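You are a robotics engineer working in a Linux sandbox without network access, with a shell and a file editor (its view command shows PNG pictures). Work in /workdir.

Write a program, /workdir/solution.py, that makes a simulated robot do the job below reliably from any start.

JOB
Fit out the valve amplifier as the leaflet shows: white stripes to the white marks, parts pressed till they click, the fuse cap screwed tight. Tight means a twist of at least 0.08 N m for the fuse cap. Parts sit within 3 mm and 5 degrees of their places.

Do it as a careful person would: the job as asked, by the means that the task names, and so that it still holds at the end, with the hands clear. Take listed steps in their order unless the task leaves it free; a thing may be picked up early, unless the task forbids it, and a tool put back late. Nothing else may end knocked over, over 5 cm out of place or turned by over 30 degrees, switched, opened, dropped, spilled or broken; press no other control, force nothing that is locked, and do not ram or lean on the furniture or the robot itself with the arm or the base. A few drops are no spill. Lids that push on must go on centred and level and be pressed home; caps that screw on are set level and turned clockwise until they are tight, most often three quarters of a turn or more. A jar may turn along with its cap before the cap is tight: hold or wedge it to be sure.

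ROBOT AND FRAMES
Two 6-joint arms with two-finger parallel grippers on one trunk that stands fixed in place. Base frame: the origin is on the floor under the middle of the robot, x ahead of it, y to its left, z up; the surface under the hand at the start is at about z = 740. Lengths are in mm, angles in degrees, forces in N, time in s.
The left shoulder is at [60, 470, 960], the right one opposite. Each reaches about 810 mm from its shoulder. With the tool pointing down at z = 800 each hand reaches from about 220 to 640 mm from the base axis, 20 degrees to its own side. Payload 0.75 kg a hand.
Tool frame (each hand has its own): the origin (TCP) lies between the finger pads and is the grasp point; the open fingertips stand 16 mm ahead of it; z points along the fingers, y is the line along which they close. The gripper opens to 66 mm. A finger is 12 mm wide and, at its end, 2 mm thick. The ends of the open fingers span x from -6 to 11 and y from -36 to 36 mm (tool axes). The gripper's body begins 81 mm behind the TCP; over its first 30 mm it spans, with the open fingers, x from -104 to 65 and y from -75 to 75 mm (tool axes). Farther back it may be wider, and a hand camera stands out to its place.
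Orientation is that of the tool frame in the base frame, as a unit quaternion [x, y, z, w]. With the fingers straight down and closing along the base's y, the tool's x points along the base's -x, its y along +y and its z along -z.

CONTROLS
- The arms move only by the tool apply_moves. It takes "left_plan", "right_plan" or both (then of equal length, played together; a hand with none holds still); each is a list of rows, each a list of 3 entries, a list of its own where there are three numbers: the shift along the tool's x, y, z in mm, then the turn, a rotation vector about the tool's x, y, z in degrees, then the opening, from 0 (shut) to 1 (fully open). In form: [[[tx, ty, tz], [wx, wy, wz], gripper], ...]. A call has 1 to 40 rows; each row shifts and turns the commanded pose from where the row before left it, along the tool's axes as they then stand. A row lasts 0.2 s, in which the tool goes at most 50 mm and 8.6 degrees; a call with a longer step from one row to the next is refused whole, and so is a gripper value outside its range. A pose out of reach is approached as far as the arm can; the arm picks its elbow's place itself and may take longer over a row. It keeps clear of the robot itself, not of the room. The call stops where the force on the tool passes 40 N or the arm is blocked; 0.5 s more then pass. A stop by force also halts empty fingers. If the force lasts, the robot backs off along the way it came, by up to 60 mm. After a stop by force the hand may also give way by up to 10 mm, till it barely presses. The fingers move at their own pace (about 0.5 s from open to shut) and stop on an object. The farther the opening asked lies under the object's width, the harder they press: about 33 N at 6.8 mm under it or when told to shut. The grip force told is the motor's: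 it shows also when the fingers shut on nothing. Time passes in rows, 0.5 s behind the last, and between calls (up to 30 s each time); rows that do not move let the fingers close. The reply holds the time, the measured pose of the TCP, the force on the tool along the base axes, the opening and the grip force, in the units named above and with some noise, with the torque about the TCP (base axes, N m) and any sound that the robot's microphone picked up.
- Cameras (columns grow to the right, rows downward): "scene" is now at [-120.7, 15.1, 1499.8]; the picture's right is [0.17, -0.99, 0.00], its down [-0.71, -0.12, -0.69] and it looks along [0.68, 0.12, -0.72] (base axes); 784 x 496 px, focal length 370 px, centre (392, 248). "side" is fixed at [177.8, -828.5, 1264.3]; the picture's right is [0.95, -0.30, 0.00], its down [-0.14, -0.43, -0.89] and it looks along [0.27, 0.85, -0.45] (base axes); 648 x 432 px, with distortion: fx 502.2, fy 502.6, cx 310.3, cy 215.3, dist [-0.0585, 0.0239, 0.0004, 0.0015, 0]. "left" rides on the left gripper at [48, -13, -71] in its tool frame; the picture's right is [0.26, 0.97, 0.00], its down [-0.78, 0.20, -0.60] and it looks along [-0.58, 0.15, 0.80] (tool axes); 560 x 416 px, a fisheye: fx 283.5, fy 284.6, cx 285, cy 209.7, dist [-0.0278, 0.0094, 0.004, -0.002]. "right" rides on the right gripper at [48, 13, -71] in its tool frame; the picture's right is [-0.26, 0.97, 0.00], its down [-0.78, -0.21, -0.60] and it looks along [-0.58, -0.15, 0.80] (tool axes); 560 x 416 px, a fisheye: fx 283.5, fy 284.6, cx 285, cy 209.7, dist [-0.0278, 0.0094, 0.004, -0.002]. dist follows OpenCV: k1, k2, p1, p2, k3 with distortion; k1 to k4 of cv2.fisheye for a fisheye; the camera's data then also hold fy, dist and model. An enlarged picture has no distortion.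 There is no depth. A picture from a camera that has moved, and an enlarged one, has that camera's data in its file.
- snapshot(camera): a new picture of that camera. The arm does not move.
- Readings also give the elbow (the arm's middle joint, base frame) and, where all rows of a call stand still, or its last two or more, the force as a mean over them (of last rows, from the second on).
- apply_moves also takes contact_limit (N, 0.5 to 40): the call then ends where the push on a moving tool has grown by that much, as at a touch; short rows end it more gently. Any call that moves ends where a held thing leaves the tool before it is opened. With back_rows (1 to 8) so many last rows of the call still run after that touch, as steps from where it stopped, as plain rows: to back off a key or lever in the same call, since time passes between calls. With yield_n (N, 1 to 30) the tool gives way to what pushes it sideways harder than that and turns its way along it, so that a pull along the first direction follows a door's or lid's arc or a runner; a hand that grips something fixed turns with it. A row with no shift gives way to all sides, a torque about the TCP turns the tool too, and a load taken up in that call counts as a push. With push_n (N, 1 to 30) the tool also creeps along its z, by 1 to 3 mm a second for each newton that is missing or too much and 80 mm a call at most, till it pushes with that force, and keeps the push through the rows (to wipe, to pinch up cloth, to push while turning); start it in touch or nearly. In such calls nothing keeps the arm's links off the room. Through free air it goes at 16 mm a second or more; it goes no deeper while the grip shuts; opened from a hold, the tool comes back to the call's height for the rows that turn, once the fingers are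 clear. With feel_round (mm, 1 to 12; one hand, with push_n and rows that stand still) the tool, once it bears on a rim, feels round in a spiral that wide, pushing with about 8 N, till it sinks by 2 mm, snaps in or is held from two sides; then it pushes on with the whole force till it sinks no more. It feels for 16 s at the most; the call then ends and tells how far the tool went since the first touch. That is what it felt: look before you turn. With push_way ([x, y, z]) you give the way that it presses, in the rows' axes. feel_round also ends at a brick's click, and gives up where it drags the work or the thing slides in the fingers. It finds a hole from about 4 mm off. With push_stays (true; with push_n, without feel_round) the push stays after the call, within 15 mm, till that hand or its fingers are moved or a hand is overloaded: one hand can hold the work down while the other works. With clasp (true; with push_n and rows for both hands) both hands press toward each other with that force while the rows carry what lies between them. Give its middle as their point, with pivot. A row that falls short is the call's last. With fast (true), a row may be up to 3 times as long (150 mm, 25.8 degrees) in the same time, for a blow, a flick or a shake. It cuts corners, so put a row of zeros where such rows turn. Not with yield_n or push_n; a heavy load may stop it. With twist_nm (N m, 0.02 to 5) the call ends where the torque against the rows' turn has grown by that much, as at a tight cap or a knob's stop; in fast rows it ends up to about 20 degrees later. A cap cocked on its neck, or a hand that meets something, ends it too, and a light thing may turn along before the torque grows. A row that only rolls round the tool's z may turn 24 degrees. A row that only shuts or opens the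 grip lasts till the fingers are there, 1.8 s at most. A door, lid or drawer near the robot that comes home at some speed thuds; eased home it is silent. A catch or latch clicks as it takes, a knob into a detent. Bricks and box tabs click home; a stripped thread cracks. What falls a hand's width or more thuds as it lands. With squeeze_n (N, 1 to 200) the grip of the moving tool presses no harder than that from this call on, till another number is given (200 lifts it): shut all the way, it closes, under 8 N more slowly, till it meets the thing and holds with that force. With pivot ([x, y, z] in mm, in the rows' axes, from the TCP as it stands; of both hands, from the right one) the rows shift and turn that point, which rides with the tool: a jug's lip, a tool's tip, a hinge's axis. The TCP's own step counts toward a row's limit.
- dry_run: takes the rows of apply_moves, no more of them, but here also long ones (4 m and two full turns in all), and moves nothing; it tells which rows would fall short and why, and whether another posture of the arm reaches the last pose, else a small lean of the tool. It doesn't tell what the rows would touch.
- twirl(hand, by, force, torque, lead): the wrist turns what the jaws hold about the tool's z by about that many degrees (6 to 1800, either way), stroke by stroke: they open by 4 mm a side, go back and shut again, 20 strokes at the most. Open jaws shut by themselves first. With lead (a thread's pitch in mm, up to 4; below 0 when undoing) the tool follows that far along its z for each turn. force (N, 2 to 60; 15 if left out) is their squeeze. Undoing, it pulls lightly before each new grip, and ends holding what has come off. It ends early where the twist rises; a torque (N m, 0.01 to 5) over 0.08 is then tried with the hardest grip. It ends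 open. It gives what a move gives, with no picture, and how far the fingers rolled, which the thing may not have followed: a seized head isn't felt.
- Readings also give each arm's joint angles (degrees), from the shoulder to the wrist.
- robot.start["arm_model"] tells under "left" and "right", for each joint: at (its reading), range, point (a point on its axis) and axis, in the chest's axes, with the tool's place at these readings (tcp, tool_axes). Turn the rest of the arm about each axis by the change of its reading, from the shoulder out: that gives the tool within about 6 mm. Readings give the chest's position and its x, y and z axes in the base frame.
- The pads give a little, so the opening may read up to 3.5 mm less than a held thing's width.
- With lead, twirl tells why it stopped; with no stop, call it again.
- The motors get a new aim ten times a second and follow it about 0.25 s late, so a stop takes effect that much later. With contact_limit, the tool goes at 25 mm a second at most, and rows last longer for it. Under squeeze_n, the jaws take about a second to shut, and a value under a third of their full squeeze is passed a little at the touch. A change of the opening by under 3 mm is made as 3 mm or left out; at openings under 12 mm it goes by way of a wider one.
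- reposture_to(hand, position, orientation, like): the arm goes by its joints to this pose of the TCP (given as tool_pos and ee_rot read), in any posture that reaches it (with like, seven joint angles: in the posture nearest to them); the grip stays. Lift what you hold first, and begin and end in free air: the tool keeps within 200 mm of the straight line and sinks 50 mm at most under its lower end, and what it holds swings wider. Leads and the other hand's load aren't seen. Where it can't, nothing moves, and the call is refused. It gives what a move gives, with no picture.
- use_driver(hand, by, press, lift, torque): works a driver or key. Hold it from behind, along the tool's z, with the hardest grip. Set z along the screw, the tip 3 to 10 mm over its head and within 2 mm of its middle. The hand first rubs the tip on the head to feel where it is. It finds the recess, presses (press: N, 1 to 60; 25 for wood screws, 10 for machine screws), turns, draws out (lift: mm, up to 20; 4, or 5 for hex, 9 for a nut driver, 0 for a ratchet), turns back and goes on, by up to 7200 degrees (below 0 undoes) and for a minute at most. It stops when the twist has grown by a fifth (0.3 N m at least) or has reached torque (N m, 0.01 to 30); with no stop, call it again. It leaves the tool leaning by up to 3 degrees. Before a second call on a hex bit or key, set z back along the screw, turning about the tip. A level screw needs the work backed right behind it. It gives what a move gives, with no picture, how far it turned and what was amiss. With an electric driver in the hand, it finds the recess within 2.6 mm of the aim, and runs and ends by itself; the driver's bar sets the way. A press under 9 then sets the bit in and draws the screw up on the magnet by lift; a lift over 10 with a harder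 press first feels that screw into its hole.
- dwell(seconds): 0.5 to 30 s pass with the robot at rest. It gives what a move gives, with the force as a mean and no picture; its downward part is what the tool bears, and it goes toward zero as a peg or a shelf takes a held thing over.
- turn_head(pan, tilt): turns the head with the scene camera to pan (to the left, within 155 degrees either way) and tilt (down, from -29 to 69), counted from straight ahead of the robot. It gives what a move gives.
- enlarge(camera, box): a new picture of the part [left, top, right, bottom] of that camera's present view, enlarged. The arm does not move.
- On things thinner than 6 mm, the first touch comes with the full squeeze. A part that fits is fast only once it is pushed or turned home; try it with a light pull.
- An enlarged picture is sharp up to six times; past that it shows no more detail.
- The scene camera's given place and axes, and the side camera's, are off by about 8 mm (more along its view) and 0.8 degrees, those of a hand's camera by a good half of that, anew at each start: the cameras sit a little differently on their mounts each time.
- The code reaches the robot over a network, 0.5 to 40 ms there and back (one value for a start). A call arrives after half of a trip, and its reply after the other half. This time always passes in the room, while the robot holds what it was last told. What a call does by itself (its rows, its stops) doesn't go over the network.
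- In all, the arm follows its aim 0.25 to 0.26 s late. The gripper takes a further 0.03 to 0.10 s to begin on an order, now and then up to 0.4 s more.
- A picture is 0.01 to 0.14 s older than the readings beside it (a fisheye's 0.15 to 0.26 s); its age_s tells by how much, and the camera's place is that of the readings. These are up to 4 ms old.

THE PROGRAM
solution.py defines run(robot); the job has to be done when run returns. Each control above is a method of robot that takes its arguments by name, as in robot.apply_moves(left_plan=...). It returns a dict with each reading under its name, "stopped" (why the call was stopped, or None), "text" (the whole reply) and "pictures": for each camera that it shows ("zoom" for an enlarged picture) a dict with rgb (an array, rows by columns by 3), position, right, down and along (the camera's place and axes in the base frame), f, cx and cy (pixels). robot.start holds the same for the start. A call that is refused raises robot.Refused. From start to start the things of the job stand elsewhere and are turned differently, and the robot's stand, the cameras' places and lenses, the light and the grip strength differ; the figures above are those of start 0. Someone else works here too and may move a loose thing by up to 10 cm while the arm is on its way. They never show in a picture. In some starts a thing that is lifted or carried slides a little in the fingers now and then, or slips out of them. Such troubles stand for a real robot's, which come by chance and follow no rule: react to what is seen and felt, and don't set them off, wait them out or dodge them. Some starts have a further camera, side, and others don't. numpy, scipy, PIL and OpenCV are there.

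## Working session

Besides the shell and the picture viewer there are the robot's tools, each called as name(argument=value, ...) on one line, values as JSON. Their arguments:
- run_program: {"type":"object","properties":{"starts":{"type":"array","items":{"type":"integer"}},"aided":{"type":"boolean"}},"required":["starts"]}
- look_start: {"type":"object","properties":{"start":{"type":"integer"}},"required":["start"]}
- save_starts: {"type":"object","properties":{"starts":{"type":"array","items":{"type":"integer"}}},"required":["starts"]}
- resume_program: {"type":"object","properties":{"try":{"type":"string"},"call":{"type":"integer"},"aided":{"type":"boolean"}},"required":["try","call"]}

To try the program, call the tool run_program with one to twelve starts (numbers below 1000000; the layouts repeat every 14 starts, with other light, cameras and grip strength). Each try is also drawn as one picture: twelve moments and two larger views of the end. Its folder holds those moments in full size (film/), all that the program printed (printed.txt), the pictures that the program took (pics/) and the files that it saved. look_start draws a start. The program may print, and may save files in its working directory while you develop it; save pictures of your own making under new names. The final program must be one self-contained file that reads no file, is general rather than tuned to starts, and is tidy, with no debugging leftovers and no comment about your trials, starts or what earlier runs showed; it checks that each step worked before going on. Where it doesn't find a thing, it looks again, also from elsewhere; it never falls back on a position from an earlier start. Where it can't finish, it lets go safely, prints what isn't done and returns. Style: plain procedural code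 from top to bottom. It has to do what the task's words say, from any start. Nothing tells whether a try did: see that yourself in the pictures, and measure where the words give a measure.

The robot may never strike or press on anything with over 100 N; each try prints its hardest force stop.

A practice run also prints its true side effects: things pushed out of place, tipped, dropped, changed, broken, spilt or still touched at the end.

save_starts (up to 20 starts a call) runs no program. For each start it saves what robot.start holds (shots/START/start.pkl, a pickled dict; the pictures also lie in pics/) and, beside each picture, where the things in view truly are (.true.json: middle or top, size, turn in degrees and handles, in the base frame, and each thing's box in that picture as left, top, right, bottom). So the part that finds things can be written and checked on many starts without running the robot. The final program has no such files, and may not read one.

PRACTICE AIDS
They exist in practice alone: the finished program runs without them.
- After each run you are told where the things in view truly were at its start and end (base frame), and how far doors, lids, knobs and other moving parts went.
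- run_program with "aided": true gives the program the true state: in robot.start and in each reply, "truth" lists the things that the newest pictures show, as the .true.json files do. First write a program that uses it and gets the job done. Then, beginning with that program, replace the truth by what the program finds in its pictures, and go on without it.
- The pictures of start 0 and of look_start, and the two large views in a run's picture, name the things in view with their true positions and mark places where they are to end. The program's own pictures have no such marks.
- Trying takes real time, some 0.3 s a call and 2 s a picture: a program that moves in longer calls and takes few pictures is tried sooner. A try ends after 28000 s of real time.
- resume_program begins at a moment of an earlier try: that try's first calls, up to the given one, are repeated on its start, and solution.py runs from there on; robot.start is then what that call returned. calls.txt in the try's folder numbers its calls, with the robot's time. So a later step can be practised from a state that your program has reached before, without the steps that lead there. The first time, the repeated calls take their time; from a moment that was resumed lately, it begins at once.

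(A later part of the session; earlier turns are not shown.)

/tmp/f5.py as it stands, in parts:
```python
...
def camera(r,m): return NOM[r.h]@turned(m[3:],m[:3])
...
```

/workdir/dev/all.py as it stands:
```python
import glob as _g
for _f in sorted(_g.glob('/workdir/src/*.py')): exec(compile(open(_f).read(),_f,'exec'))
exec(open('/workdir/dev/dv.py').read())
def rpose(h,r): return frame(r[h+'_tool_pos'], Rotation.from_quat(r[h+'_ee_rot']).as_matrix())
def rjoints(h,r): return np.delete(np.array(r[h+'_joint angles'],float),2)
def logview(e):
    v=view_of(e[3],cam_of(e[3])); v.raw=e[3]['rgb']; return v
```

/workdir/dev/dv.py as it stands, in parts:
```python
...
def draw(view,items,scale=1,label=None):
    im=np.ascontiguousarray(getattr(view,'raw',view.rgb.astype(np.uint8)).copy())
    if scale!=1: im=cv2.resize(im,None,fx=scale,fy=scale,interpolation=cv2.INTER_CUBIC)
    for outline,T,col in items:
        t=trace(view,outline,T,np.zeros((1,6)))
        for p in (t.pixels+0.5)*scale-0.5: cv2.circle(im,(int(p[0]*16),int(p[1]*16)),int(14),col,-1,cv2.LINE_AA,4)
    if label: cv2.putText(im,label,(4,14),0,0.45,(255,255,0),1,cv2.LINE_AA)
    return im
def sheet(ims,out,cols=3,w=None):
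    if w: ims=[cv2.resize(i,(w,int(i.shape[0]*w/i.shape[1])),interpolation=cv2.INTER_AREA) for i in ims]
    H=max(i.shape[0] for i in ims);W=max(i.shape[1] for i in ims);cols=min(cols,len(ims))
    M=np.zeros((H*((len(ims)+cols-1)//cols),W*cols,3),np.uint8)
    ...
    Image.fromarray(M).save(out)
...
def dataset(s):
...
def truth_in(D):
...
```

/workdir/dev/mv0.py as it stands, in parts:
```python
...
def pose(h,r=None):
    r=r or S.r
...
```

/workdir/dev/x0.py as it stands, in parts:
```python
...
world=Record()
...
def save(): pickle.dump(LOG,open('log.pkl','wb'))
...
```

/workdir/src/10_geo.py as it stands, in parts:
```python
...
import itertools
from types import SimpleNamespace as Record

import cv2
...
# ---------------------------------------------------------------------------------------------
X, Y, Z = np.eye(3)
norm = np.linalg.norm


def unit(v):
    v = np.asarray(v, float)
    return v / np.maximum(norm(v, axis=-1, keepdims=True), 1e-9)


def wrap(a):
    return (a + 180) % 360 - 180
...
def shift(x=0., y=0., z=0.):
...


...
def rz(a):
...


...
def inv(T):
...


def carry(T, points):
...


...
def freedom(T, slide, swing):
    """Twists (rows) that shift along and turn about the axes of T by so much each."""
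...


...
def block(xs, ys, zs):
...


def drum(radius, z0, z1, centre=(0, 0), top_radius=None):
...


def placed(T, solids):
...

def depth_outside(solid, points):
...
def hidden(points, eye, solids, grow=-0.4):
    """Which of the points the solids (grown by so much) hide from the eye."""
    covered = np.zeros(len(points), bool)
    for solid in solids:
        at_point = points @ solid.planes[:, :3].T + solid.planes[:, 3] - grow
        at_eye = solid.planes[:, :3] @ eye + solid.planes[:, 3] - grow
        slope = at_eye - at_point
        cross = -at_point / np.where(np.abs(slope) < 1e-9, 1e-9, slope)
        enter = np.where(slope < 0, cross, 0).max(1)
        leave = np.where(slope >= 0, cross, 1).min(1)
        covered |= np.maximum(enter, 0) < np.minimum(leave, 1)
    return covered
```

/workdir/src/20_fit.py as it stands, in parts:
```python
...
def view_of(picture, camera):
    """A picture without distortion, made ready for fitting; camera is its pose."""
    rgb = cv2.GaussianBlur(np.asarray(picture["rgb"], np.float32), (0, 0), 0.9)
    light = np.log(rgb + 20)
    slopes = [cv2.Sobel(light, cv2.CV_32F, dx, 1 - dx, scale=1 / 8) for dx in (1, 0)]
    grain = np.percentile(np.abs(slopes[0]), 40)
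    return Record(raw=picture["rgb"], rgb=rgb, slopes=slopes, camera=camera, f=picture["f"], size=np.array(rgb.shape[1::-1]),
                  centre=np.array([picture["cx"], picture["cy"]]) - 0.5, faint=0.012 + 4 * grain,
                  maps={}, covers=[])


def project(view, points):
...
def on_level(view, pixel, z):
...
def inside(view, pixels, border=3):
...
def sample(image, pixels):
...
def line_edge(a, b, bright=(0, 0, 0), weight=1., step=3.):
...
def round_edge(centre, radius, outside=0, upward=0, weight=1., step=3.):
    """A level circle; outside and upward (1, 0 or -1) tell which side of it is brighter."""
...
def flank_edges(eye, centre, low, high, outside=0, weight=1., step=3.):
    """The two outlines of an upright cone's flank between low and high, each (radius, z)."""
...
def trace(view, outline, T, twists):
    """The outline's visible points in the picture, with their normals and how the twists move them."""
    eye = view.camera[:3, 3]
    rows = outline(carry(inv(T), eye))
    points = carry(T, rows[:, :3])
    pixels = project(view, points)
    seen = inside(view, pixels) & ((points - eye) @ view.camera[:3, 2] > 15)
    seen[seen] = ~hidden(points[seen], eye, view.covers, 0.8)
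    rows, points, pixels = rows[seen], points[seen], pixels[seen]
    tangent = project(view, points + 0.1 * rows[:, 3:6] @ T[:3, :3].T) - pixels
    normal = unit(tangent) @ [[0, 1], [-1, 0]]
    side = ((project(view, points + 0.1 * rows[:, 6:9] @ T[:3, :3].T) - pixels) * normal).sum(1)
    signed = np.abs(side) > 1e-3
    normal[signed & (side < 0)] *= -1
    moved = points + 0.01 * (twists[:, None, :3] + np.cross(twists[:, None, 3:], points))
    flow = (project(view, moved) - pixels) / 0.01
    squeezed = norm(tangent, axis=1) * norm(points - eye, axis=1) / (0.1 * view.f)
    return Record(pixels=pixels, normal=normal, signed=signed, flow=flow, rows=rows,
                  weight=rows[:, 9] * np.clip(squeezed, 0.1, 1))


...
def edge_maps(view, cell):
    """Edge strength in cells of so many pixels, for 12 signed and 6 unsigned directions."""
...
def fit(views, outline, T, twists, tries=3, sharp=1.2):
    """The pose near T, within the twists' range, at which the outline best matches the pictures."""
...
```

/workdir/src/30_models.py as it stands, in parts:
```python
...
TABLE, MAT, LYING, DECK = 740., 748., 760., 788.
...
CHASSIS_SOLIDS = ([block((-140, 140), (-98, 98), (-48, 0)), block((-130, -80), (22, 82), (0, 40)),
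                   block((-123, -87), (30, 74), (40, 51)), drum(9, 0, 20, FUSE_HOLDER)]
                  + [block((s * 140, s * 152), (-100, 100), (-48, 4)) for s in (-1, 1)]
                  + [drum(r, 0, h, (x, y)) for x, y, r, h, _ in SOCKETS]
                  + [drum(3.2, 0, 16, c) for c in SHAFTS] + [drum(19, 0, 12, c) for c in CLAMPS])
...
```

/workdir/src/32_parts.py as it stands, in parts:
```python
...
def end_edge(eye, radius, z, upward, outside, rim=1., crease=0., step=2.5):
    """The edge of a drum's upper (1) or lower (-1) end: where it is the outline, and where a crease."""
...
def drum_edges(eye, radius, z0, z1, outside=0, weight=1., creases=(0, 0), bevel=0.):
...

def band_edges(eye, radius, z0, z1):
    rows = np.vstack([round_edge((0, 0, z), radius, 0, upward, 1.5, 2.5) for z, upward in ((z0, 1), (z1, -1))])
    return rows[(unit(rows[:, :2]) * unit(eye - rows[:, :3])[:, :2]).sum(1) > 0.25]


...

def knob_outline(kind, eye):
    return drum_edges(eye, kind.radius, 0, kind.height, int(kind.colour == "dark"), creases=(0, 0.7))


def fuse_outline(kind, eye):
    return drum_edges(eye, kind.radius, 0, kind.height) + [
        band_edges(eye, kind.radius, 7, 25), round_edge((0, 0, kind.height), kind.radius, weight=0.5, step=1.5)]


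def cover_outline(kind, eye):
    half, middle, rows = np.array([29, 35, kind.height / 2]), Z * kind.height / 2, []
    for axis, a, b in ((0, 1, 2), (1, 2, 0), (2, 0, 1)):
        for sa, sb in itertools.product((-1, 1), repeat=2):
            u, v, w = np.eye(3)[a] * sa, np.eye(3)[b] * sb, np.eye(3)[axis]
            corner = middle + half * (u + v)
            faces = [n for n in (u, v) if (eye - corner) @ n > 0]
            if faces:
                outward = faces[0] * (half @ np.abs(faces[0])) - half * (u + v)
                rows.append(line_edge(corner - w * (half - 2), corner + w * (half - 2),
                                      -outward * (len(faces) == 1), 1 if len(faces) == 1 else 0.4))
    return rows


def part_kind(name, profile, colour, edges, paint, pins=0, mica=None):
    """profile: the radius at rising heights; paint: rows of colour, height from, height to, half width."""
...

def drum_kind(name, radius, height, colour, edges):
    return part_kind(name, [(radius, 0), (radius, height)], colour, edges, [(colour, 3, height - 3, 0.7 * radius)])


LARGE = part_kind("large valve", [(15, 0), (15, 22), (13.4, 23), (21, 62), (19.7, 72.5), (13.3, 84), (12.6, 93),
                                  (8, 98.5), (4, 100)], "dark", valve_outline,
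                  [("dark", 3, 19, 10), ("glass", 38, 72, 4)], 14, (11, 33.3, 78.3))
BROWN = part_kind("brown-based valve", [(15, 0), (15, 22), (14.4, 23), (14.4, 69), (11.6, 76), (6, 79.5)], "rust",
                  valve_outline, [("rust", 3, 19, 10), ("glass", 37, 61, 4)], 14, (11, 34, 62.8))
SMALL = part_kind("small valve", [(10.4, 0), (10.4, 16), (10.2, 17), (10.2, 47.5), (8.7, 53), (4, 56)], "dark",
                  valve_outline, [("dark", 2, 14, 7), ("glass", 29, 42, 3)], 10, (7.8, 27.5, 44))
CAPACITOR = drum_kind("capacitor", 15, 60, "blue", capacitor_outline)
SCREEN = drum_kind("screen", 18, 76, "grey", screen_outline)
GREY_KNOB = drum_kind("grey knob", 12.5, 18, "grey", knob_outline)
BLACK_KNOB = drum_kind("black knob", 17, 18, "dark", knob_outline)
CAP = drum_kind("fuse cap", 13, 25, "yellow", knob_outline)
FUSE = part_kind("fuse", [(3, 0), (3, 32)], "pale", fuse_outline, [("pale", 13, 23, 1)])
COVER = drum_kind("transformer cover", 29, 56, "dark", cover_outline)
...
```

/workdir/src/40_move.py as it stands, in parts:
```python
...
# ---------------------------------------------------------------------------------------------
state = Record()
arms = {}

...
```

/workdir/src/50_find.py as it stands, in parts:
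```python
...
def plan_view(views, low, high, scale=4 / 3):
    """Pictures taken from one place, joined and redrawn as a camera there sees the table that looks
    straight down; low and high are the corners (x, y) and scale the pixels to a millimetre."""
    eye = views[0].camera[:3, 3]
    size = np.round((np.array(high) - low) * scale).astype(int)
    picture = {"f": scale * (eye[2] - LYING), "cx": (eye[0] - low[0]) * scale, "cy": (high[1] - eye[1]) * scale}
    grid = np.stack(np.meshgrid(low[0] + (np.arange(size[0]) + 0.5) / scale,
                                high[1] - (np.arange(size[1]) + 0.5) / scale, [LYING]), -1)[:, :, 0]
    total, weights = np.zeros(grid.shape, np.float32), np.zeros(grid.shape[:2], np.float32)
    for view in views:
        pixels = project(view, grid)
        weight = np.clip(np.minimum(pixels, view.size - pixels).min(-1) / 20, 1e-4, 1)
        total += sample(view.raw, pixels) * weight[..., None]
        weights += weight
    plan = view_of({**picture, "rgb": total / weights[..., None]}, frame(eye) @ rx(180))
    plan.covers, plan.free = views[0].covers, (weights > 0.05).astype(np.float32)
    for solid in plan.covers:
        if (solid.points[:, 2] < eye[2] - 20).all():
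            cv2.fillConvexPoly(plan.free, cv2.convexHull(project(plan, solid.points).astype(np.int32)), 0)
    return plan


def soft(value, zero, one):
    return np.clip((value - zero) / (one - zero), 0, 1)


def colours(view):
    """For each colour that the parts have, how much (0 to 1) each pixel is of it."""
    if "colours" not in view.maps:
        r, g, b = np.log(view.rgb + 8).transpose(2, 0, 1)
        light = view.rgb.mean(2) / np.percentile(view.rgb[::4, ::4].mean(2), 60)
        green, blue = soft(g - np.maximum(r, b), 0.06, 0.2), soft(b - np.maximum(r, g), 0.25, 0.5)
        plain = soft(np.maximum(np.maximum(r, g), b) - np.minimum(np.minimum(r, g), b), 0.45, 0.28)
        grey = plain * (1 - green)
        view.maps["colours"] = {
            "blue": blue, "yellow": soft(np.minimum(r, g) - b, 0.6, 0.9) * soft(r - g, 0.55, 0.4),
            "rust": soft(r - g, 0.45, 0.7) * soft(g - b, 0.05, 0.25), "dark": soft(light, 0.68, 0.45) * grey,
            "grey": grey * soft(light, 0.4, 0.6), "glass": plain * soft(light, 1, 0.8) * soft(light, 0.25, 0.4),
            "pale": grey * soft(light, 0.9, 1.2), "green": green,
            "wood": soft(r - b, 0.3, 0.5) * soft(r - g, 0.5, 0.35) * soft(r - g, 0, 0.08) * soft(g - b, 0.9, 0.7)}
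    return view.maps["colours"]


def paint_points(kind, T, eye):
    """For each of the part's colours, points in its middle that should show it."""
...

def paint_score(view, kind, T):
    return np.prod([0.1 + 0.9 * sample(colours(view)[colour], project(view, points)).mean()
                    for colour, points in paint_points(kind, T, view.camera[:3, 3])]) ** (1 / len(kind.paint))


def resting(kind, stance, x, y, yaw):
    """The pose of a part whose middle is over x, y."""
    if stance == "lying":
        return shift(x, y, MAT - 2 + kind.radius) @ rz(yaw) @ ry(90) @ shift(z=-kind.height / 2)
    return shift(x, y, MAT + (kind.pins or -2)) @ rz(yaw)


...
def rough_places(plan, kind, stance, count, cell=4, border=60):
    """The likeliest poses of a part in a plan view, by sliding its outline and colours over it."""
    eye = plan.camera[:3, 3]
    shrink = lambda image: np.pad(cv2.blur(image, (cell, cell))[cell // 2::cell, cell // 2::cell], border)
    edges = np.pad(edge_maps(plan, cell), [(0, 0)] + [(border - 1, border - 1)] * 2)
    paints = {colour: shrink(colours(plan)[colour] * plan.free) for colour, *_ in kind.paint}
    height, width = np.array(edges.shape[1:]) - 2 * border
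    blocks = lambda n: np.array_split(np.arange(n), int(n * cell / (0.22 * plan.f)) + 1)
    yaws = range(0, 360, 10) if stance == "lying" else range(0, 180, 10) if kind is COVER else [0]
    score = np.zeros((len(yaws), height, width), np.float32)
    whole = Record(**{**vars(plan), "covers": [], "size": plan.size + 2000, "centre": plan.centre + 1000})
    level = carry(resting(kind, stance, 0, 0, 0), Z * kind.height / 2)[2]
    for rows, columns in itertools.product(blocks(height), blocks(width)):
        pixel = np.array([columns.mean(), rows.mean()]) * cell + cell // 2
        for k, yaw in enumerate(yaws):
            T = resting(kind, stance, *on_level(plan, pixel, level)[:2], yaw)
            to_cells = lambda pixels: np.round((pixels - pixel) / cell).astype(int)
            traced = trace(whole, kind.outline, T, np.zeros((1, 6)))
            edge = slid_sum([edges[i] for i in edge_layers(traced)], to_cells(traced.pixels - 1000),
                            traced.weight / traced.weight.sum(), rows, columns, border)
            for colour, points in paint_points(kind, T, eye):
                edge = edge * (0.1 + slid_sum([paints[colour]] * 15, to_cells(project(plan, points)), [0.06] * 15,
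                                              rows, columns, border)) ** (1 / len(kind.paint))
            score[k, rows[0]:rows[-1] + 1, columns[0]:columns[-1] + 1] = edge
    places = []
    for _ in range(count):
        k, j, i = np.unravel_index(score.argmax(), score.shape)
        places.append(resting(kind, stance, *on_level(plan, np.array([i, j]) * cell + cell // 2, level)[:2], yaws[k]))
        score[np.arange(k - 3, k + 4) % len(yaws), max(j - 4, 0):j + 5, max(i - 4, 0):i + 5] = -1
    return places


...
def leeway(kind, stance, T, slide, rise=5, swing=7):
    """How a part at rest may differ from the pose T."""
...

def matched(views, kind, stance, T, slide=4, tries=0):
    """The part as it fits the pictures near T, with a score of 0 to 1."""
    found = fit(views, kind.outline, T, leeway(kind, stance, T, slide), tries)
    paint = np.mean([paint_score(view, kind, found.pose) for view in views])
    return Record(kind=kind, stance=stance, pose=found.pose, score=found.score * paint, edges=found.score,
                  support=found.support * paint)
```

View /workdir/view/a.png

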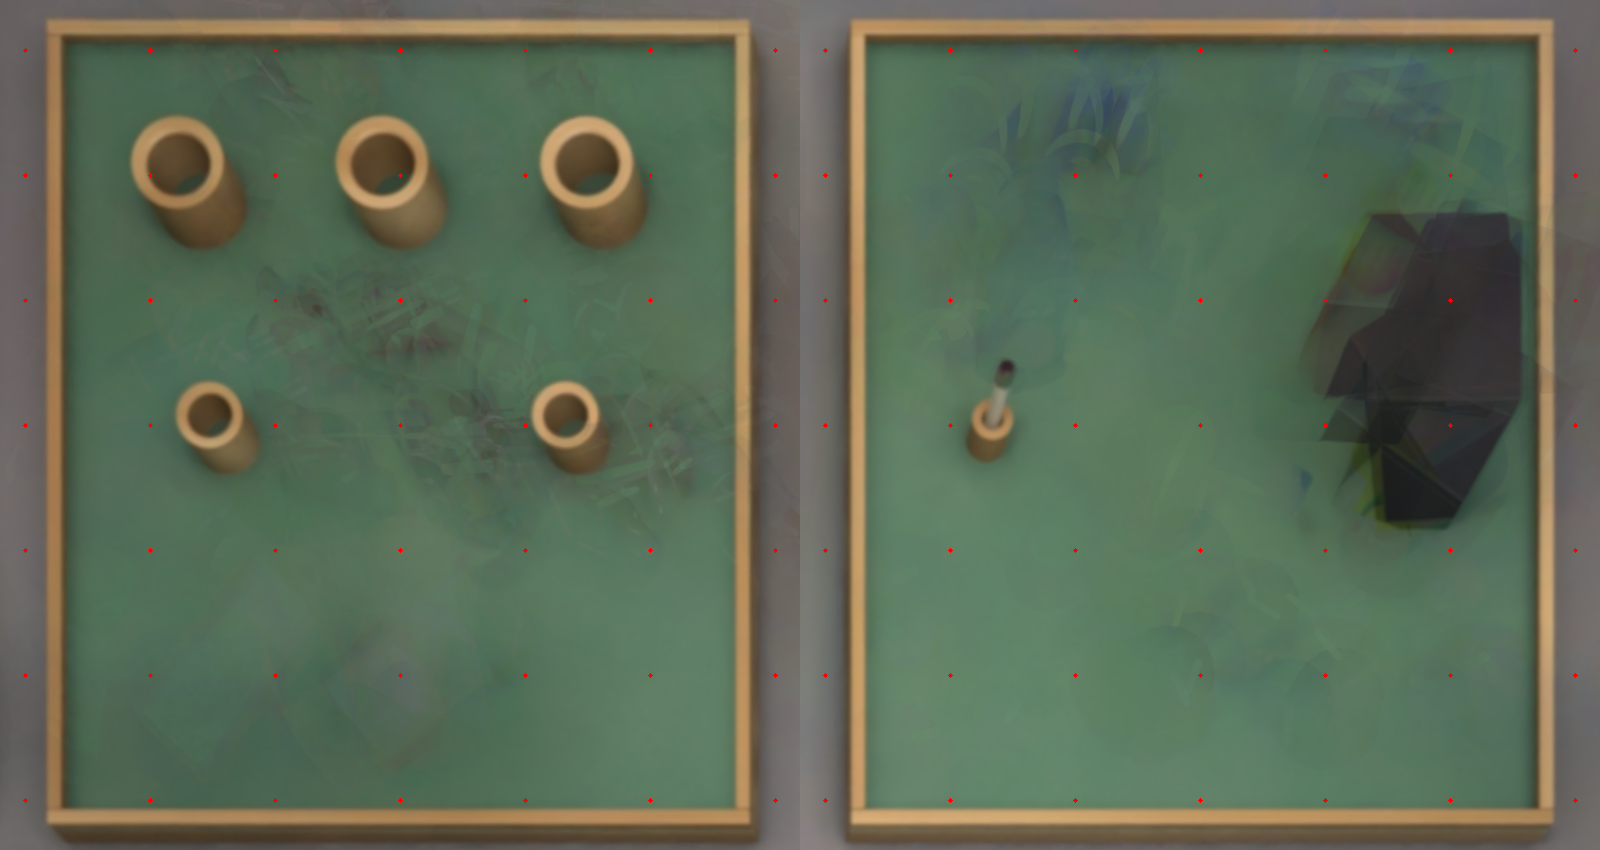

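```bash
cd /workdir; python3 - <<'E'
s=open('/workdir/src/10_geo.py').read()
s=s.replace('''    covered = np.zeros(len(points), bool)
    for solid in solids:
''','''    covered = np.zeros(len(points), bool)
    if not len(points):
        return covered
    middle = points.mean(0)
    extent, way = norm(points - middle, axis=1).max(), eye - middle
    for solid in solids:
        nearest = middle + way * np.clip((solid.middle - middle) @ way / (way @ way), 0, 1)
        if norm(solid.middle - nearest) > solid.reach + extent + 1:
            continue
''')
open('/workdir/src/10_geo.py','w').write(s)

s=open('/workdir/src/32_parts.py').read()
i=s.index('def knob_outline'); j=s.index('def cover_outline')
s=s[:i]+'''def knob_outline(kind, eye):
    return [*drum_edges(eye, kind.radius - 0.3, 0, kind.height, int(kind.colour == "dark")),
            end_edge(eye, kind.radius - 0.8, kind.height, 1, 0, 0, 0.7)]


def fuse_outline(kind, eye):
    return [flank_edges(eye, (0, 0), (2.8, 8), (2.8, 24.5), -1, 1, 1.5),
            flank_edges(eye, (0, 0), (3, 25), (3, 32), 0, 1, 1.5), band_edges(eye, 3, 7, 25, 1),
            end_edge(eye, 3, 32, 1, 0, 1, 1, 1), end_edge(eye, 3, 0, -1, 0, 1, 1, 1)]


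'''+s[j:]
s=s.replace('''def band_edges(eye, radius, z0, z1):
    rows = np.vstack([round_edge((0, 0, z), radius, 0, upward, 1.5, 2.5)''','''def band_edges(eye, radius, z0, z1, step=2.5):
    rows = np.vstack([round_edge((0, 0, z), radius, 0, upward, 1.5, step)''')
s=s.replace('''def drum_kind(name, radius, height, colour, edges):
    return part_kind(name, [(radius, 0), (radius, height)], colour, edges, [(colour, 3, height - 3, 0.7 * radius)])''','''def drum_kind(name, radius, height, colour, edges, more_paint=()):
    return part_kind(name, [(radius, 0), (radius, height)], colour, edges,
                     [(colour, 3, height - 3, 0.7 * radius), *more_paint])''')
s=s.replace('"grey", knob_outline)','"grey", knob_outline, [("mark", 18, 18, 1)])').replace('"dark", knob_outline)','"dark", knob_outline, [("mark", 18, 18, 1)])')
s=s.replace('"pale", fuse_outline, [("pale", 13, 23, 1)]','"grey", fuse_outline, [("grey", 13, 23, 1)]')
s+='''STANDS = [(90.5, y, 18.2, 12.6, 16) for y in (-80, 0, 80)] + [(-4.2, y, 13.2, 8.7, 12) for y in (-70, 70)]
FUSE_STAND = [(-4.2, 85, 8.2, 4.4, 10)]     # x, y, outer and inner radius, height
RIM = 4
TRAY_SOLIDS = [block((-160, 160), (-140, 140), (-8, 0))] + [
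    solid for s in (-1, 1) for solid in (block((s * 154, s * 160), (-140, 140), (0, RIM)),
                                         block((-160, 160), (s * 134, s * 140), (0, RIM)))]


def tray_edges(stands):
    """In the frame of the middle of a tray's mat, with x along its longer sides."""
    rows = [round_edge((x, y, height), radius, outside, weight=2) for x, y, outer, inner, height in stands
            for radius, outside in ((outer, -1), (inner, 1))]
    for s, (inset, brighter) in itertools.product((-1, 1), ((0, -1), (6, 1))):
        x, y = s * (160 - inset), s * (140 - inset)
        rows += [line_edge((x, -130, RIM), (x, 130, RIM), s * brighter * X, step=8),
                 line_edge((-150, y, RIM), (150, y, RIM), s * brighter * Y, step=8)]
    return np.vstack(rows)
'''
open('/workdir/src/32_parts.py','w').write(s)

s=open('/workdir/src/50_find.py').read()
s=s.replace('''    plan.covers, plan.free = views[0].covers, (weights > 0.05).astype(np.float32)
    for solid in plan.covers:
        if (solid.points[:, 2] < eye[2] - 20).all():
            cv2.fillConvexPoly(plan.free, cv2.convexHull(project(plan, solid.points).astype(np.int32)), 0)
    return plan
''','''    plan.free = (weights > 0.05).astype(np.float32)
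    cover_up(plan, views[0].covers)
    return plan


def cover_up(plan, solids):
    """Leave out of the search what the solids hide."""
    plan.covers = plan.covers + solids
    for solid in solids:
        if (solid.points[:, 2] < plan.camera[2, 3] - 20).all():
            cv2.fillConvexPoly(plan.free, cv2.convexHull(project(plan, solid.points).astype(np.int32)), 0)
''')
s=s.replace('''            "pale": grey * soft(light, 0.9, 1.2), "green": green,
            "wood": soft(r - b, 0.3, 0.5) * soft(r - g, 0.5, 0.35) * soft(r - g, 0, 0.08) * soft(g - b, 0.9, 0.7)}''','''            "pale": grey * soft(light, 1.2, 1.45), "green": green,
            "mark": cv2.dilate(soft(cv2.morphologyEx(b, cv2.MORPH_TOPHAT, disc(3)), 0.15, 0.35) * plain, disc(9))}''')
s=s.replace('''def colours(view):''','''def disc(radius):
    return cv2.getStructuringElement(cv2.MORPH_ELLIPSE, (2 * radius + 1, 2 * radius + 1))


def colours(view):''')
i=s.index('def paint_score'); j=s.index('def resting')
s=s[:i]+'''def paint_score(plan, kind, T):
    score = 1
    for colour, points in paint_points(kind, T, plan.camera[:3, 3]):
        pixels = project(plan, points)
        seen = inside(plan, pixels) & ~hidden(points, plan.camera[:3, 3], plan.covers)
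        score *= 0.1 + 0.9 * (sample(colours(plan)[colour], pixels)[:, 0] @ seen) / max(seen.sum(), 5)
    return score ** (1 / len(kind.paint))


'''+s[j:]
s=s.replace('''        pixel = np.array([columns.mean(), rows.mean()]) * cell + cell // 2
''','''        pixel = np.array([columns.mean(), rows.mean()]) * cell + cell // 2
        around = np.s_[rows[0] + border - 15:rows[-1] + border + 15, columns[0] + border - 15:columns[-1] + border + 15]
        if any((layer[around] > 0.4).sum() < 3 for layer in paints.values()):
            continue
''')
s=s.replace('''        places.append(resting(kind, stance, *on_level(plan, np.array([i, j]) * cell + cell // 2, level)[:2], yaws[k]))
''','''        if score[k, j, i] > 0.02:
            x, y, _ = on_level(plan, np.array([i, j]) * cell + cell // 2, level)
            places.append(resting(kind, stance, x, y, yaws[k]))
''')
i=s.index('def matched')
s=s[:i]+'''def matched(plan, kind, stance, T):
    """The part as it fits the plan view near T, with a score of 0 to 1."""
    found = fit([plan], kind.outline, T, leeway(kind, stance, T, 4), 0)
    whole = kind.outline(carry(inv(found.pose), plan.camera[:3, 3]))[:, 9].sum()
    score = found.support / max(found.support / max(found.score, 0.01), 0.6 * whole) * paint_score(plan, kind, found.pose)
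    return Record(kind=kind, stance=stance, pose=found.pose, score=score)


def solids_of(part):
    return placed(part.pose, part.kind.solids)


def overlaps(part, others):
    axis = carry(part.pose, np.outer(np.linspace(0.15, 0.85, 6) * part.kind.height, Z))
    return any(depth_outside(solids_of(other)[0], axis).min() < 0.3 * part.kind.radius for other in others)


def candidates(plan, kind, count):
    """Parts of a kind that the plan view may show, the likeliest first."""
    found = []
    for stance in ("lying", "standing") if kind in LONG else ("standing",):
        places = rough_places(plan, kind, stance, count)
        if stance == "standing" and (kind.pins or kind is FUSE):
            places = [shift(x, y, MAT + kind.pins) for x, y, _ in world.stands[kind is FUSE]]
        found += [matched(plan, kind, stance, T) for T in places]
    return sorted(found, key=lambda part: -part.score)


def find_trays(plan):
    """The two trays and their ring stands."""
    mat = cv2.morphologyEx((colours(plan)["green"] > 0.5).astype(np.uint8), cv2.MORPH_OPEN, disc(3))
    points = on_level(plan, np.argwhere(mat)[::7, ::-1], MAT)
    world.trays, world.stands, world.tray_solids = [], [], []
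    for side, stands in ((1, STANDS), (-1, FUSE_STAND)):
        own = points[side * (points[:, 1] - state.first_chassis[1, 3]) > 0, :2]
        own = own[norm(own - np.median(own, axis=0), axis=1) < 260]
        (x, y), (length, width), turn = cv2.minAreaRect(own.astype(np.float32))
        edges = tray_edges(stands)
        guesses = [shift(x, y, MAT) @ rz(turn + 90 * (length < width) + flip) for flip in (0, 180)]
        found = [fit([plan], lambda eye: edges, T, freedom(T, (6, 6, 0), (0, 0, 2))) for T in guesses]
        T = max(found, key=lambda f: f.support).pose
        world.trays.append(T)
        world.stands.append(carry(T, [(x, y, 0) for x, y, *_ in stands]))
        world.tray_solids += placed(T, TRAY_SOLIDS + [drum(r, 0, h, (x, y)) for x, y, r, _, h in stands])


def find_parts(plan, wanted):
    """The loose parts (so many of each kind) in a plan view."""
    parts = []
    for kind in SEARCH_ORDER:
        own = []
        for part in candidates(plan, kind, 6 + 3 * wanted.count(kind)) if kind in wanted else []:
            if len(own) < wanted.count(kind) and part.score > 0.2 and not overlaps(part, parts + own):
                own.append(part)
        cover_up(plan, [solids_of(part)[0] for part in own])
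        parts += own
    return parts
'''
open('/workdir/src/50_find.py','w').write(s)
s=open('/workdir/src/32_parts.py').read()
s=s.replace("STANDS = [","LONG = [LARGE, BROWN, SMALL, SCREEN, CAPACITOR]\nSEARCH_ORDER = [COVER, CAPACITOR, CAP, BLACK_KNOB, BROWN, LARGE, SCREEN, SMALL, GREY_KNOB, FUSE]\n\nSTANDS = [",1)
open('/workdir/src/32_parts.py','w').write(s)
s=open('/workdir/src/40_move.py').read()
s=s.replace("state = Record()\n","state, world = Record(), Record()\n")
open('/workdir/src/40_move.py','w').write(s)
s=open('/workdir/src/10_geo.py').read()
s=s.replace("from types import SimpleNamespace as Record\n","").replace('''X, Y, Z = np.eye(3)
norm = np.linalg.norm
''','''X, Y, Z = np.eye(3)
norm = np.linalg.norm


class Record:
    """A bundle of named values."""

    def __init__(self, **values):
        vars(self).update(values)
''')
open('/workdir/src/10_geo.py','w').write(s)
E
cat > /tmp/t10.py <<'E'
exec(open('dev/all.py').read())
from multiprocessing import Pool
ALL=[COVER,FUSE,CAP,CAPACITOR,CAPACITOR,SMALL,SMALL,BROWN,SCREEN,SCREEN,LARGE,LARGE,BLACK_KNOB,GREY_KNOB,GREY_KNOB]
def one(s):
    D=dataset(s); t=time.time(); state.first_chassis=world.chassis=D['chassis']
    for v in D['tiles']: v.covers=v.covers+placed(D['chassis'],CHASSIS_SOLIDS)
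    p=plan_view(D['tiles'],(240,-470),(820,570)); tr=truth_in(D); find_trays(p)
    parts=find_parts(p,ALL); line='%d %.0fs '%(s,time.time()-t); ims=[]
    for r in parts:
        kind=r.kind; d=min(norm((c-carry(r.pose,Z*(kind.height-kind.pins)/2))[:2]) for k,c,_ in tr if k is kind)
        line+=' %s%s%d%s'%(kind.name[:2],r.stance[0],r.score*100,'(!%d)'%d if d>7 else '')
    p.covers=[]; im=np.rot90(draw(p,[(r.kind.outline,r.pose,(255,255,0)) for r in parts]+[(lambda e,st=st:tray_edges(st),T,(255,0,0)) for T,st in zip(world.trays,(STANDS,FUSE_STAND))]))
    Image.fromarray(im).save('/tmp/sv%d.png'%s)
    pickle.dump(dict(parts=[(r.kind.name,r.stance,r.pose,r.score) for r in parts],trays=world.trays,chassis=world.chassis),open('/tmp/sv%d.pkl'%s,'wb'))
    return line+' n=%d'%len(parts)
if __name__=='__main__':
    cv2.setNumThreads(1)
    for l in Pool(2).map(one,[int(a) for a in sys.argv[1:]] or range(14,28)): print(l)
E
export OMP_NUM_THREADS=1 OPENBLAS_NUM_THREADS=1; time python3 /tmp/t10.py
```

```text
multiprocessing.pool.RemoteTraceback: 
"""
Traceback (most recent call last):
  File "/tmp/t10.py", line 8, in one
    parts=find_parts(p,ALL); line='%d %.0fs '%(s,time.time()-t); ims=[]
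  File "/workdir/src/50_find.py", line 192, in find_parts
    for part in candidates(plan, kind, 6 + 3 * wanted.count(kind)) if kind in wanted else []:
                ~~~~~~~~~~^^^^^^^^^^^^^^^^^^^^^^^^^^^^^^^^^^^^^^^^
  File "/workdir/src/50_find.py", line 165, in candidates
    found += [matched(plan, kind, stance, T) for T in places]
              ~~~~~~~^^^^^^^^^^^^^^^^^^^^^^^
  File "/workdir/src/50_find.py", line 145, in matched
    score = found.support / max(found.support / max(found.score, 0.01), 0.6 * whole) * paint_score(plan, kind, found.pose)
                                                                                       ~~~~~~~~~~~^^^^^^^^^^^^^^^^^^^^^^^^
  File "/workdir/src/50_find.py", line 72, in paint_score
    score *= 0.1 + 0.9 * (sample(colours(plan)[colour], pixels)[:, 0] @ seen) / max(seen.sum(), 5)
                          ~~~~~~~~~~~~~~~~~~~~~~~~~~~~~~~~~~~~~^^^^^^
IndexError: too many indices for array: array is 1-dimensional, but 2 were indexed
"""

The above exception was the direct cause of the following exception:

Traceback (most recent call last):
  File "/tmp/t10.py", line 18, in <module>
    for l in Pool(2).map(one,[int(a) for a in sys.argv[1:]] or range(14,28)): print(l)
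             ~~~~~~~~~~~^^^^^^^^^^^^^^^^^^^^^^^^^^^^^^^^^^^^^^^^^^^^^^^^^^^^
IndexError: too many indices for array: array is 1-dimensional, but 2 were indexed

real	0m10.676s
user	0m17.022s
sys	0m1.195s
```

```bash
cd /workdir; sed -i 's/pixels)\[:, 0\] @ seen)/pixels) @ seen)/' src/50_find.py; export OMP_NUM_THREADS=1 OPENBLAS_NUM_THREADS=1; time python3 /tmp/t10.py 2>&1 | tail -15
```

```text
TypeError: Cannot handle this data type: (1, 1, 3), <f4
"""

The above exception was the direct cause of the following exception:

Traceback (most recent call last):
  File "/tmp/t10.py", line 18, in <module>
    for l in Pool(2).map(one,[int(a) for a in sys.argv[1:]] or range(14,28)): print(l)
             ~~~~~~~~~~~^^^^^^^^^^^^^^^^^^^^^^^^^^^^^^^^^^^^^^^^^^^^^^^^^^^^
TypeError: Cannot handle this data type: (1, 1, 3), <f4
real	0m43.419s
user	1m15.776s
sys	0m1.402s
```

```bash
cd /workdir; sed -i "s/view.rgb.astype(np.uint8)).copy())/view.rgb).astype(np.uint8))/" dev/dv.py; export OMP_NUM_THREADS=1 OPENBLAS_NUM_THREADS=1; time python3 /tmp/t10.py 2>&1 | tail -15
```

```text
14 10s  trs88 cal87 cal77 fus82 bls72 brl38(!11) lal54 lal52 scl58 scl51 sml62 sml50 grs76 grs64 fus64 n=15
15 9s  trs85 cal90 cal73 fus80 bls82 brl51 lal52 lal38 scl76 scl53(!280) sml54 sml42(!13) grs79 grs76 fus61 n=15
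16 10s  trs90 cal78 cal73 fus86 bls78 brl41 lal60 lal54 scl73 scl69 sml61 sml52(!9) grs69 grs66 fus59 n=15
17 8s  trs82(!7) cal81 cal70 fus68 bls78 brl52(!37) lal58 lal47 scl85 scl70 sml67 sml23 grs77 grs73 fus55 n=15
18 12s  trs88 cal74 cal69 fus87 bls80 brl70 lal57 lal51 scs76 scl72 sml58 sml43 grs76 grs72 fus63 n=15
19 12s  trs85 cal86 cal68 fus85 bls79 brl58 lal50 lal32(!8) scl76 scl60 sml66 sml51(!10) grs75 grs70 fus60 n=15
20 11s  trs86 cal81 cal77 fus83 bls78 brl43 lal53 lal48 scl80 scl62(!443) sml63 sml62 grs74 grs67 fus62 n=15
21 11s  trs89(!8) cal88 cal73 fus84 bls76 brl42 lal50 lal50 scl66 scl61 sml55 sml53 grs76 grs64 fus62 n=15
22 11s  trs83 cal69 cal39(!12) fus85 bls77 brl53 lal56 lal47 scl61(!536) scl54 sml55 sml49 grs69 grs63 fus59 n=15
23 10s  trs82 cal83 cal64 fus85 bls80 brl45 lal67 lal63(!12) scl56 scl45 sml68 sml53 grs75 grs74 fus61 n=15
24 12s  trs83(!10) cal69 cal26(!10) fus88 bls82 brl62 lal64 lal52 scl67 scl56 sml65(!9) sml64 grs78 grs76 fus57 n=15
25 11s  trs88(!7) cal79 cal63 fus84 bls72 brl48 lal51 lal36(!8) scl71(!7) scl46(!253) sml56(!8) sml53 grs73 grs72 fus60 n=15
26 11s  trs90(!8) cal79 cal70 fus86 bls76 brl58 lal52 lal27(!8) scl78 scl46(!509) sml53 sml47(!7) grs78 grs61 fus55 n=15
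27 11s  trs90(!7) cal88 cal80 fus85 bls81 brl34 lal61 lal40 scl86 scl72 sml58 sml41(!8) grs75 grs68 fus63 n=15
real	1m31.445s
user	2m39.104s
sys	0m1.636s
```

```bash
cd /workdir; cat > /tmp/t11.py <<'E'
exec(open('dev/all.py').read())
ims=[np.array(Image.open('/tmp/sv%s.png'%s)) for s in sys.argv[1:]]
sheet([i[:,:600] for i in ims],'view/a.png',3)
E
python3 /tmp/t11.py 14 15 17 20 25 26
```

```text
(no output)
```

View /workdir/view/a.png

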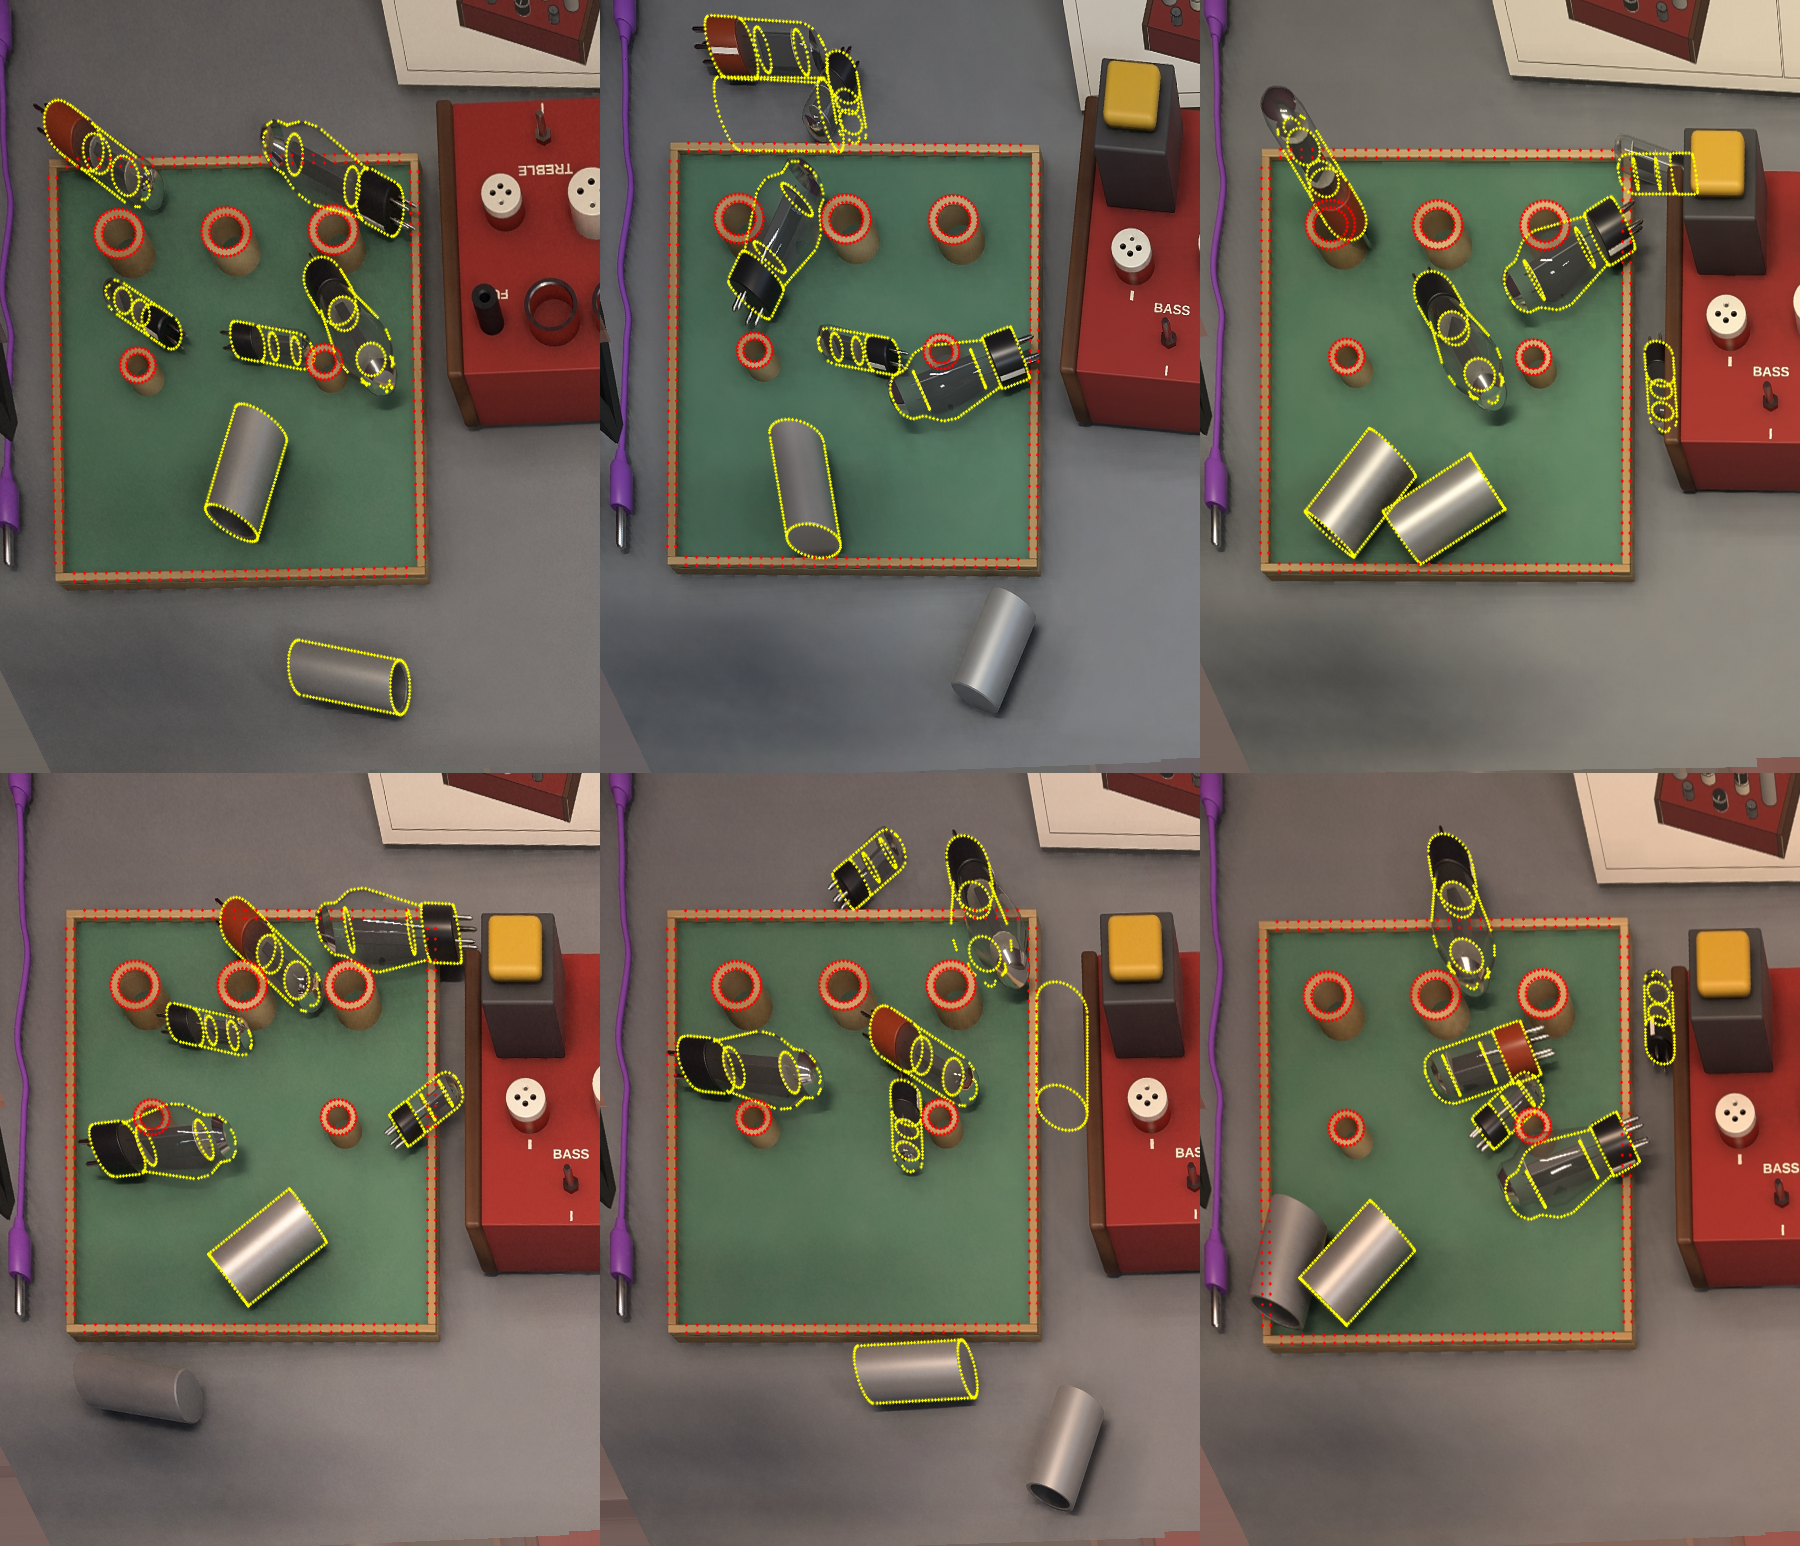

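```bash
cd /workdir; python3 - <<'E'
s=open('/workdir/src/20_fit.py').read()
s=s.replace("maps={}, covers=[])","maps={}, covers=[], free=None)")
s=s.replace('''    rows, points, pixels = rows[seen]''','''    if view.free is not None and len(rows):
        seen &= sample(view.free, pixels) > 0.5
    rows, points, pixels = rows[seen]''')
open('/workdir/src/20_fit.py','w').write(s)
s=open('/workdir/src/50_find.py').read()
i=s.index('def cover_up'); j=s.index('def soft')
s=s[:i]+'''def cover_up(plan, solids):
    """Leave the solids' places in a plan view, with their edges, out of the search."""
    for solid in solids:
        if (solid.points[:, 2] < plan.camera[2, 3] - 20).all():
            corners = cv2.convexHull(np.round(project(plan, solid.points)).astype(np.int32))
            cv2.fillConvexPoly(plan.free, corners, 0)
            cv2.polylines(plan.free, [corners], True, 0, 4)


'''+s[j:]
s=s.replace("seen = inside(plan, pixels) & ~hidden(points, plan.camera[:3, 3], plan.covers)","seen = inside(plan, pixels) * sample(plan.free, pixels)")
s=s.replace('''edges = np.pad(edge_maps(plan, cell), [(0, 0)] + [(border - 1, border - 1)] * 2)''','''free = shrink(plan.free)
    edges = np.pad(edge_maps(plan, cell), [(0, 0)] + [(border - 1, border - 1)] * 2) * free + 0.1 * (1 - free)''')
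s=s.replace('"covers": [], "size"','"free": None, "size"')
s=s.replace('''            places = [shift(x, y, MAT + kind.pins) for x, y, _ in world.stands[kind is FUSE]]
        found += [matched(plan, kind, stance, T) for T in places]
''','''            places = [shift(x, y, MAT + 1.15 * kind.pins) for x, y, _ in world.stands[kind is FUSE]]
        found += [matched(plan, kind, stance, T) for T in places]
''')
s=s.replace('''    return Record(kind=kind, stance=stance, pose=found.pose, score=score)''','''    if stance == "standing" and kind.pins:
        score *= 1.25 * np.exp(-0.5 * (norm(found.pose[:2, 3] - T[:2, 3]) / 8) ** 2)
    return Record(kind=kind, stance=stance, pose=found.pose, score=score)''')
s=s.replace('''        world.tray_solids += placed(T, TRAY_SOLIDS + [drum(r, 0, h, (x, y)) for x, y, r, _, h in stands])
''','''        solids = placed(T, TRAY_SOLIDS + [drum(r, 0, h, (x, y)) for x, y, r, _, h in stands])
        world.tray_solids += solids
        cover_up(plan, solids[1:5] + solids[5:] * (stands is STANDS))
''')
s=s.replace('''        grey = plain * (1 - green)
''','''        grey = plain * (1 - green)
        smooth = cv2.GaussianBlur(g, (0, 0), 2)
        shaded = soft(np.hypot(*np.gradient(smooth)), 0.002, 0.007)
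''').replace('''"pale": grey''','''"shaded": cv2.blur(shaded, (5, 5)), "pale": grey''')
open('/workdir/src/50_find.py','w').write(s)
s=open('/workdir/src/32_parts.py').read()
s=s.replace('"grey", screen_outline)','"grey", screen_outline, [("shaded", 12, 64, 9)])')
open('/workdir/src/32_parts.py','w').write(s)
E
sed -i 's/p.covers=\[\]; im/p.free=None; im/' /tmp/t10.py
export OMP_NUM_THREADS=1 OPENBLAS_NUM_THREADS=1; time python3 /tmp/t10.py 2>&1 | tail -15
```

```text
14 11s  trs88 cal87 cal77 fus82 bls72 brl36(!7) lal51 lal40 scl59 scl53 sml68 sml50 grs74 grs64 fus64 n=15
15 11s  trs85(!9) cal90 cal70 fus81 bls82 brl51 lal52 lal40 scl66 scl52(!12) sml61 sml54 grs79 grs76 fus61 n=15
16 10s  trs90 cal74 cal73 fus86 bls78 brl40(!9) lal61 lal51 scl73 scl59 sml63 sml61 grs69 grs66 fus59 n=15
17 10s  trs82(!7) cal79 cal72 fus68 bls78 brl45(!38) lal58 lal38 scl85 scl74 sml45(!28) sml23(!22) grs77 grs73 fus55 n=15
18 11s  trs89 cal81 cal71 fus87 bls80 brl70 lal58 lal51 scl72 scs62 sml60 sml43 grs76 grs72 fus63 n=15
19 11s  trs85 cal86 cal44 fus85 bls79 brl47 lal50 scl62 scl59 sml62 sml51(!10) grs75 grs70 fus60 n=14
20 10s  trs86 cal80 cal73 fus83 bls78 brl31 lal51 lal44 scl80 scl44 sml64 sml62 grs74 grs67 fus62 n=15
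21 10s  trs90(!8) cal89 cal76 fus84 bls76 brl38(!18) lal54 lal40 scl70 scl61 sml63 sml54 grs73 grs64 fus62 n=15
22 9s  trs84 cal69 fus85 bls77 brl53 lal56 lal55 scl57 scl50 sml55 sml49 grs69 grs63 fus59 n=14
23 9s  trs83 cal82 cal67 fus85 bls80 brl45 lal67 lal64(!12) scl45 scl36 sml68 sml52 grs77 grs74 fus61 n=15
24 10s  trs83(!10) cal69 cal49 fus88 bls82 brl43(!14) lal64 lal52 scl67 scl56 sml64 sml64 grs78 grs76 fus60 n=15
25 10s  trs89(!7) cal80 cal63 fus86 bls72 brl48 lal48 lal44(!8) scl71(!7) scl51(!7) sml54(!8) sml54 grs73 grs72 fus60 n=15
26 9s  trs92(!8) cal77 cal70 fus86 bls76 brl58 lal51 lal28(!7) scl76 scl31(!7) sml54 sml53(!7) grs77 grs61 fus55 n=15
27 9s  trs93(!7) cal88 cal80 fus84 bls81 brl34 lal66 lal41 scl82 scl68 sml67(!7) sml58 grs75 grs68 fus62 n=15
real	1m26.760s
user	2m32.388s
sys	0m1.852s
```

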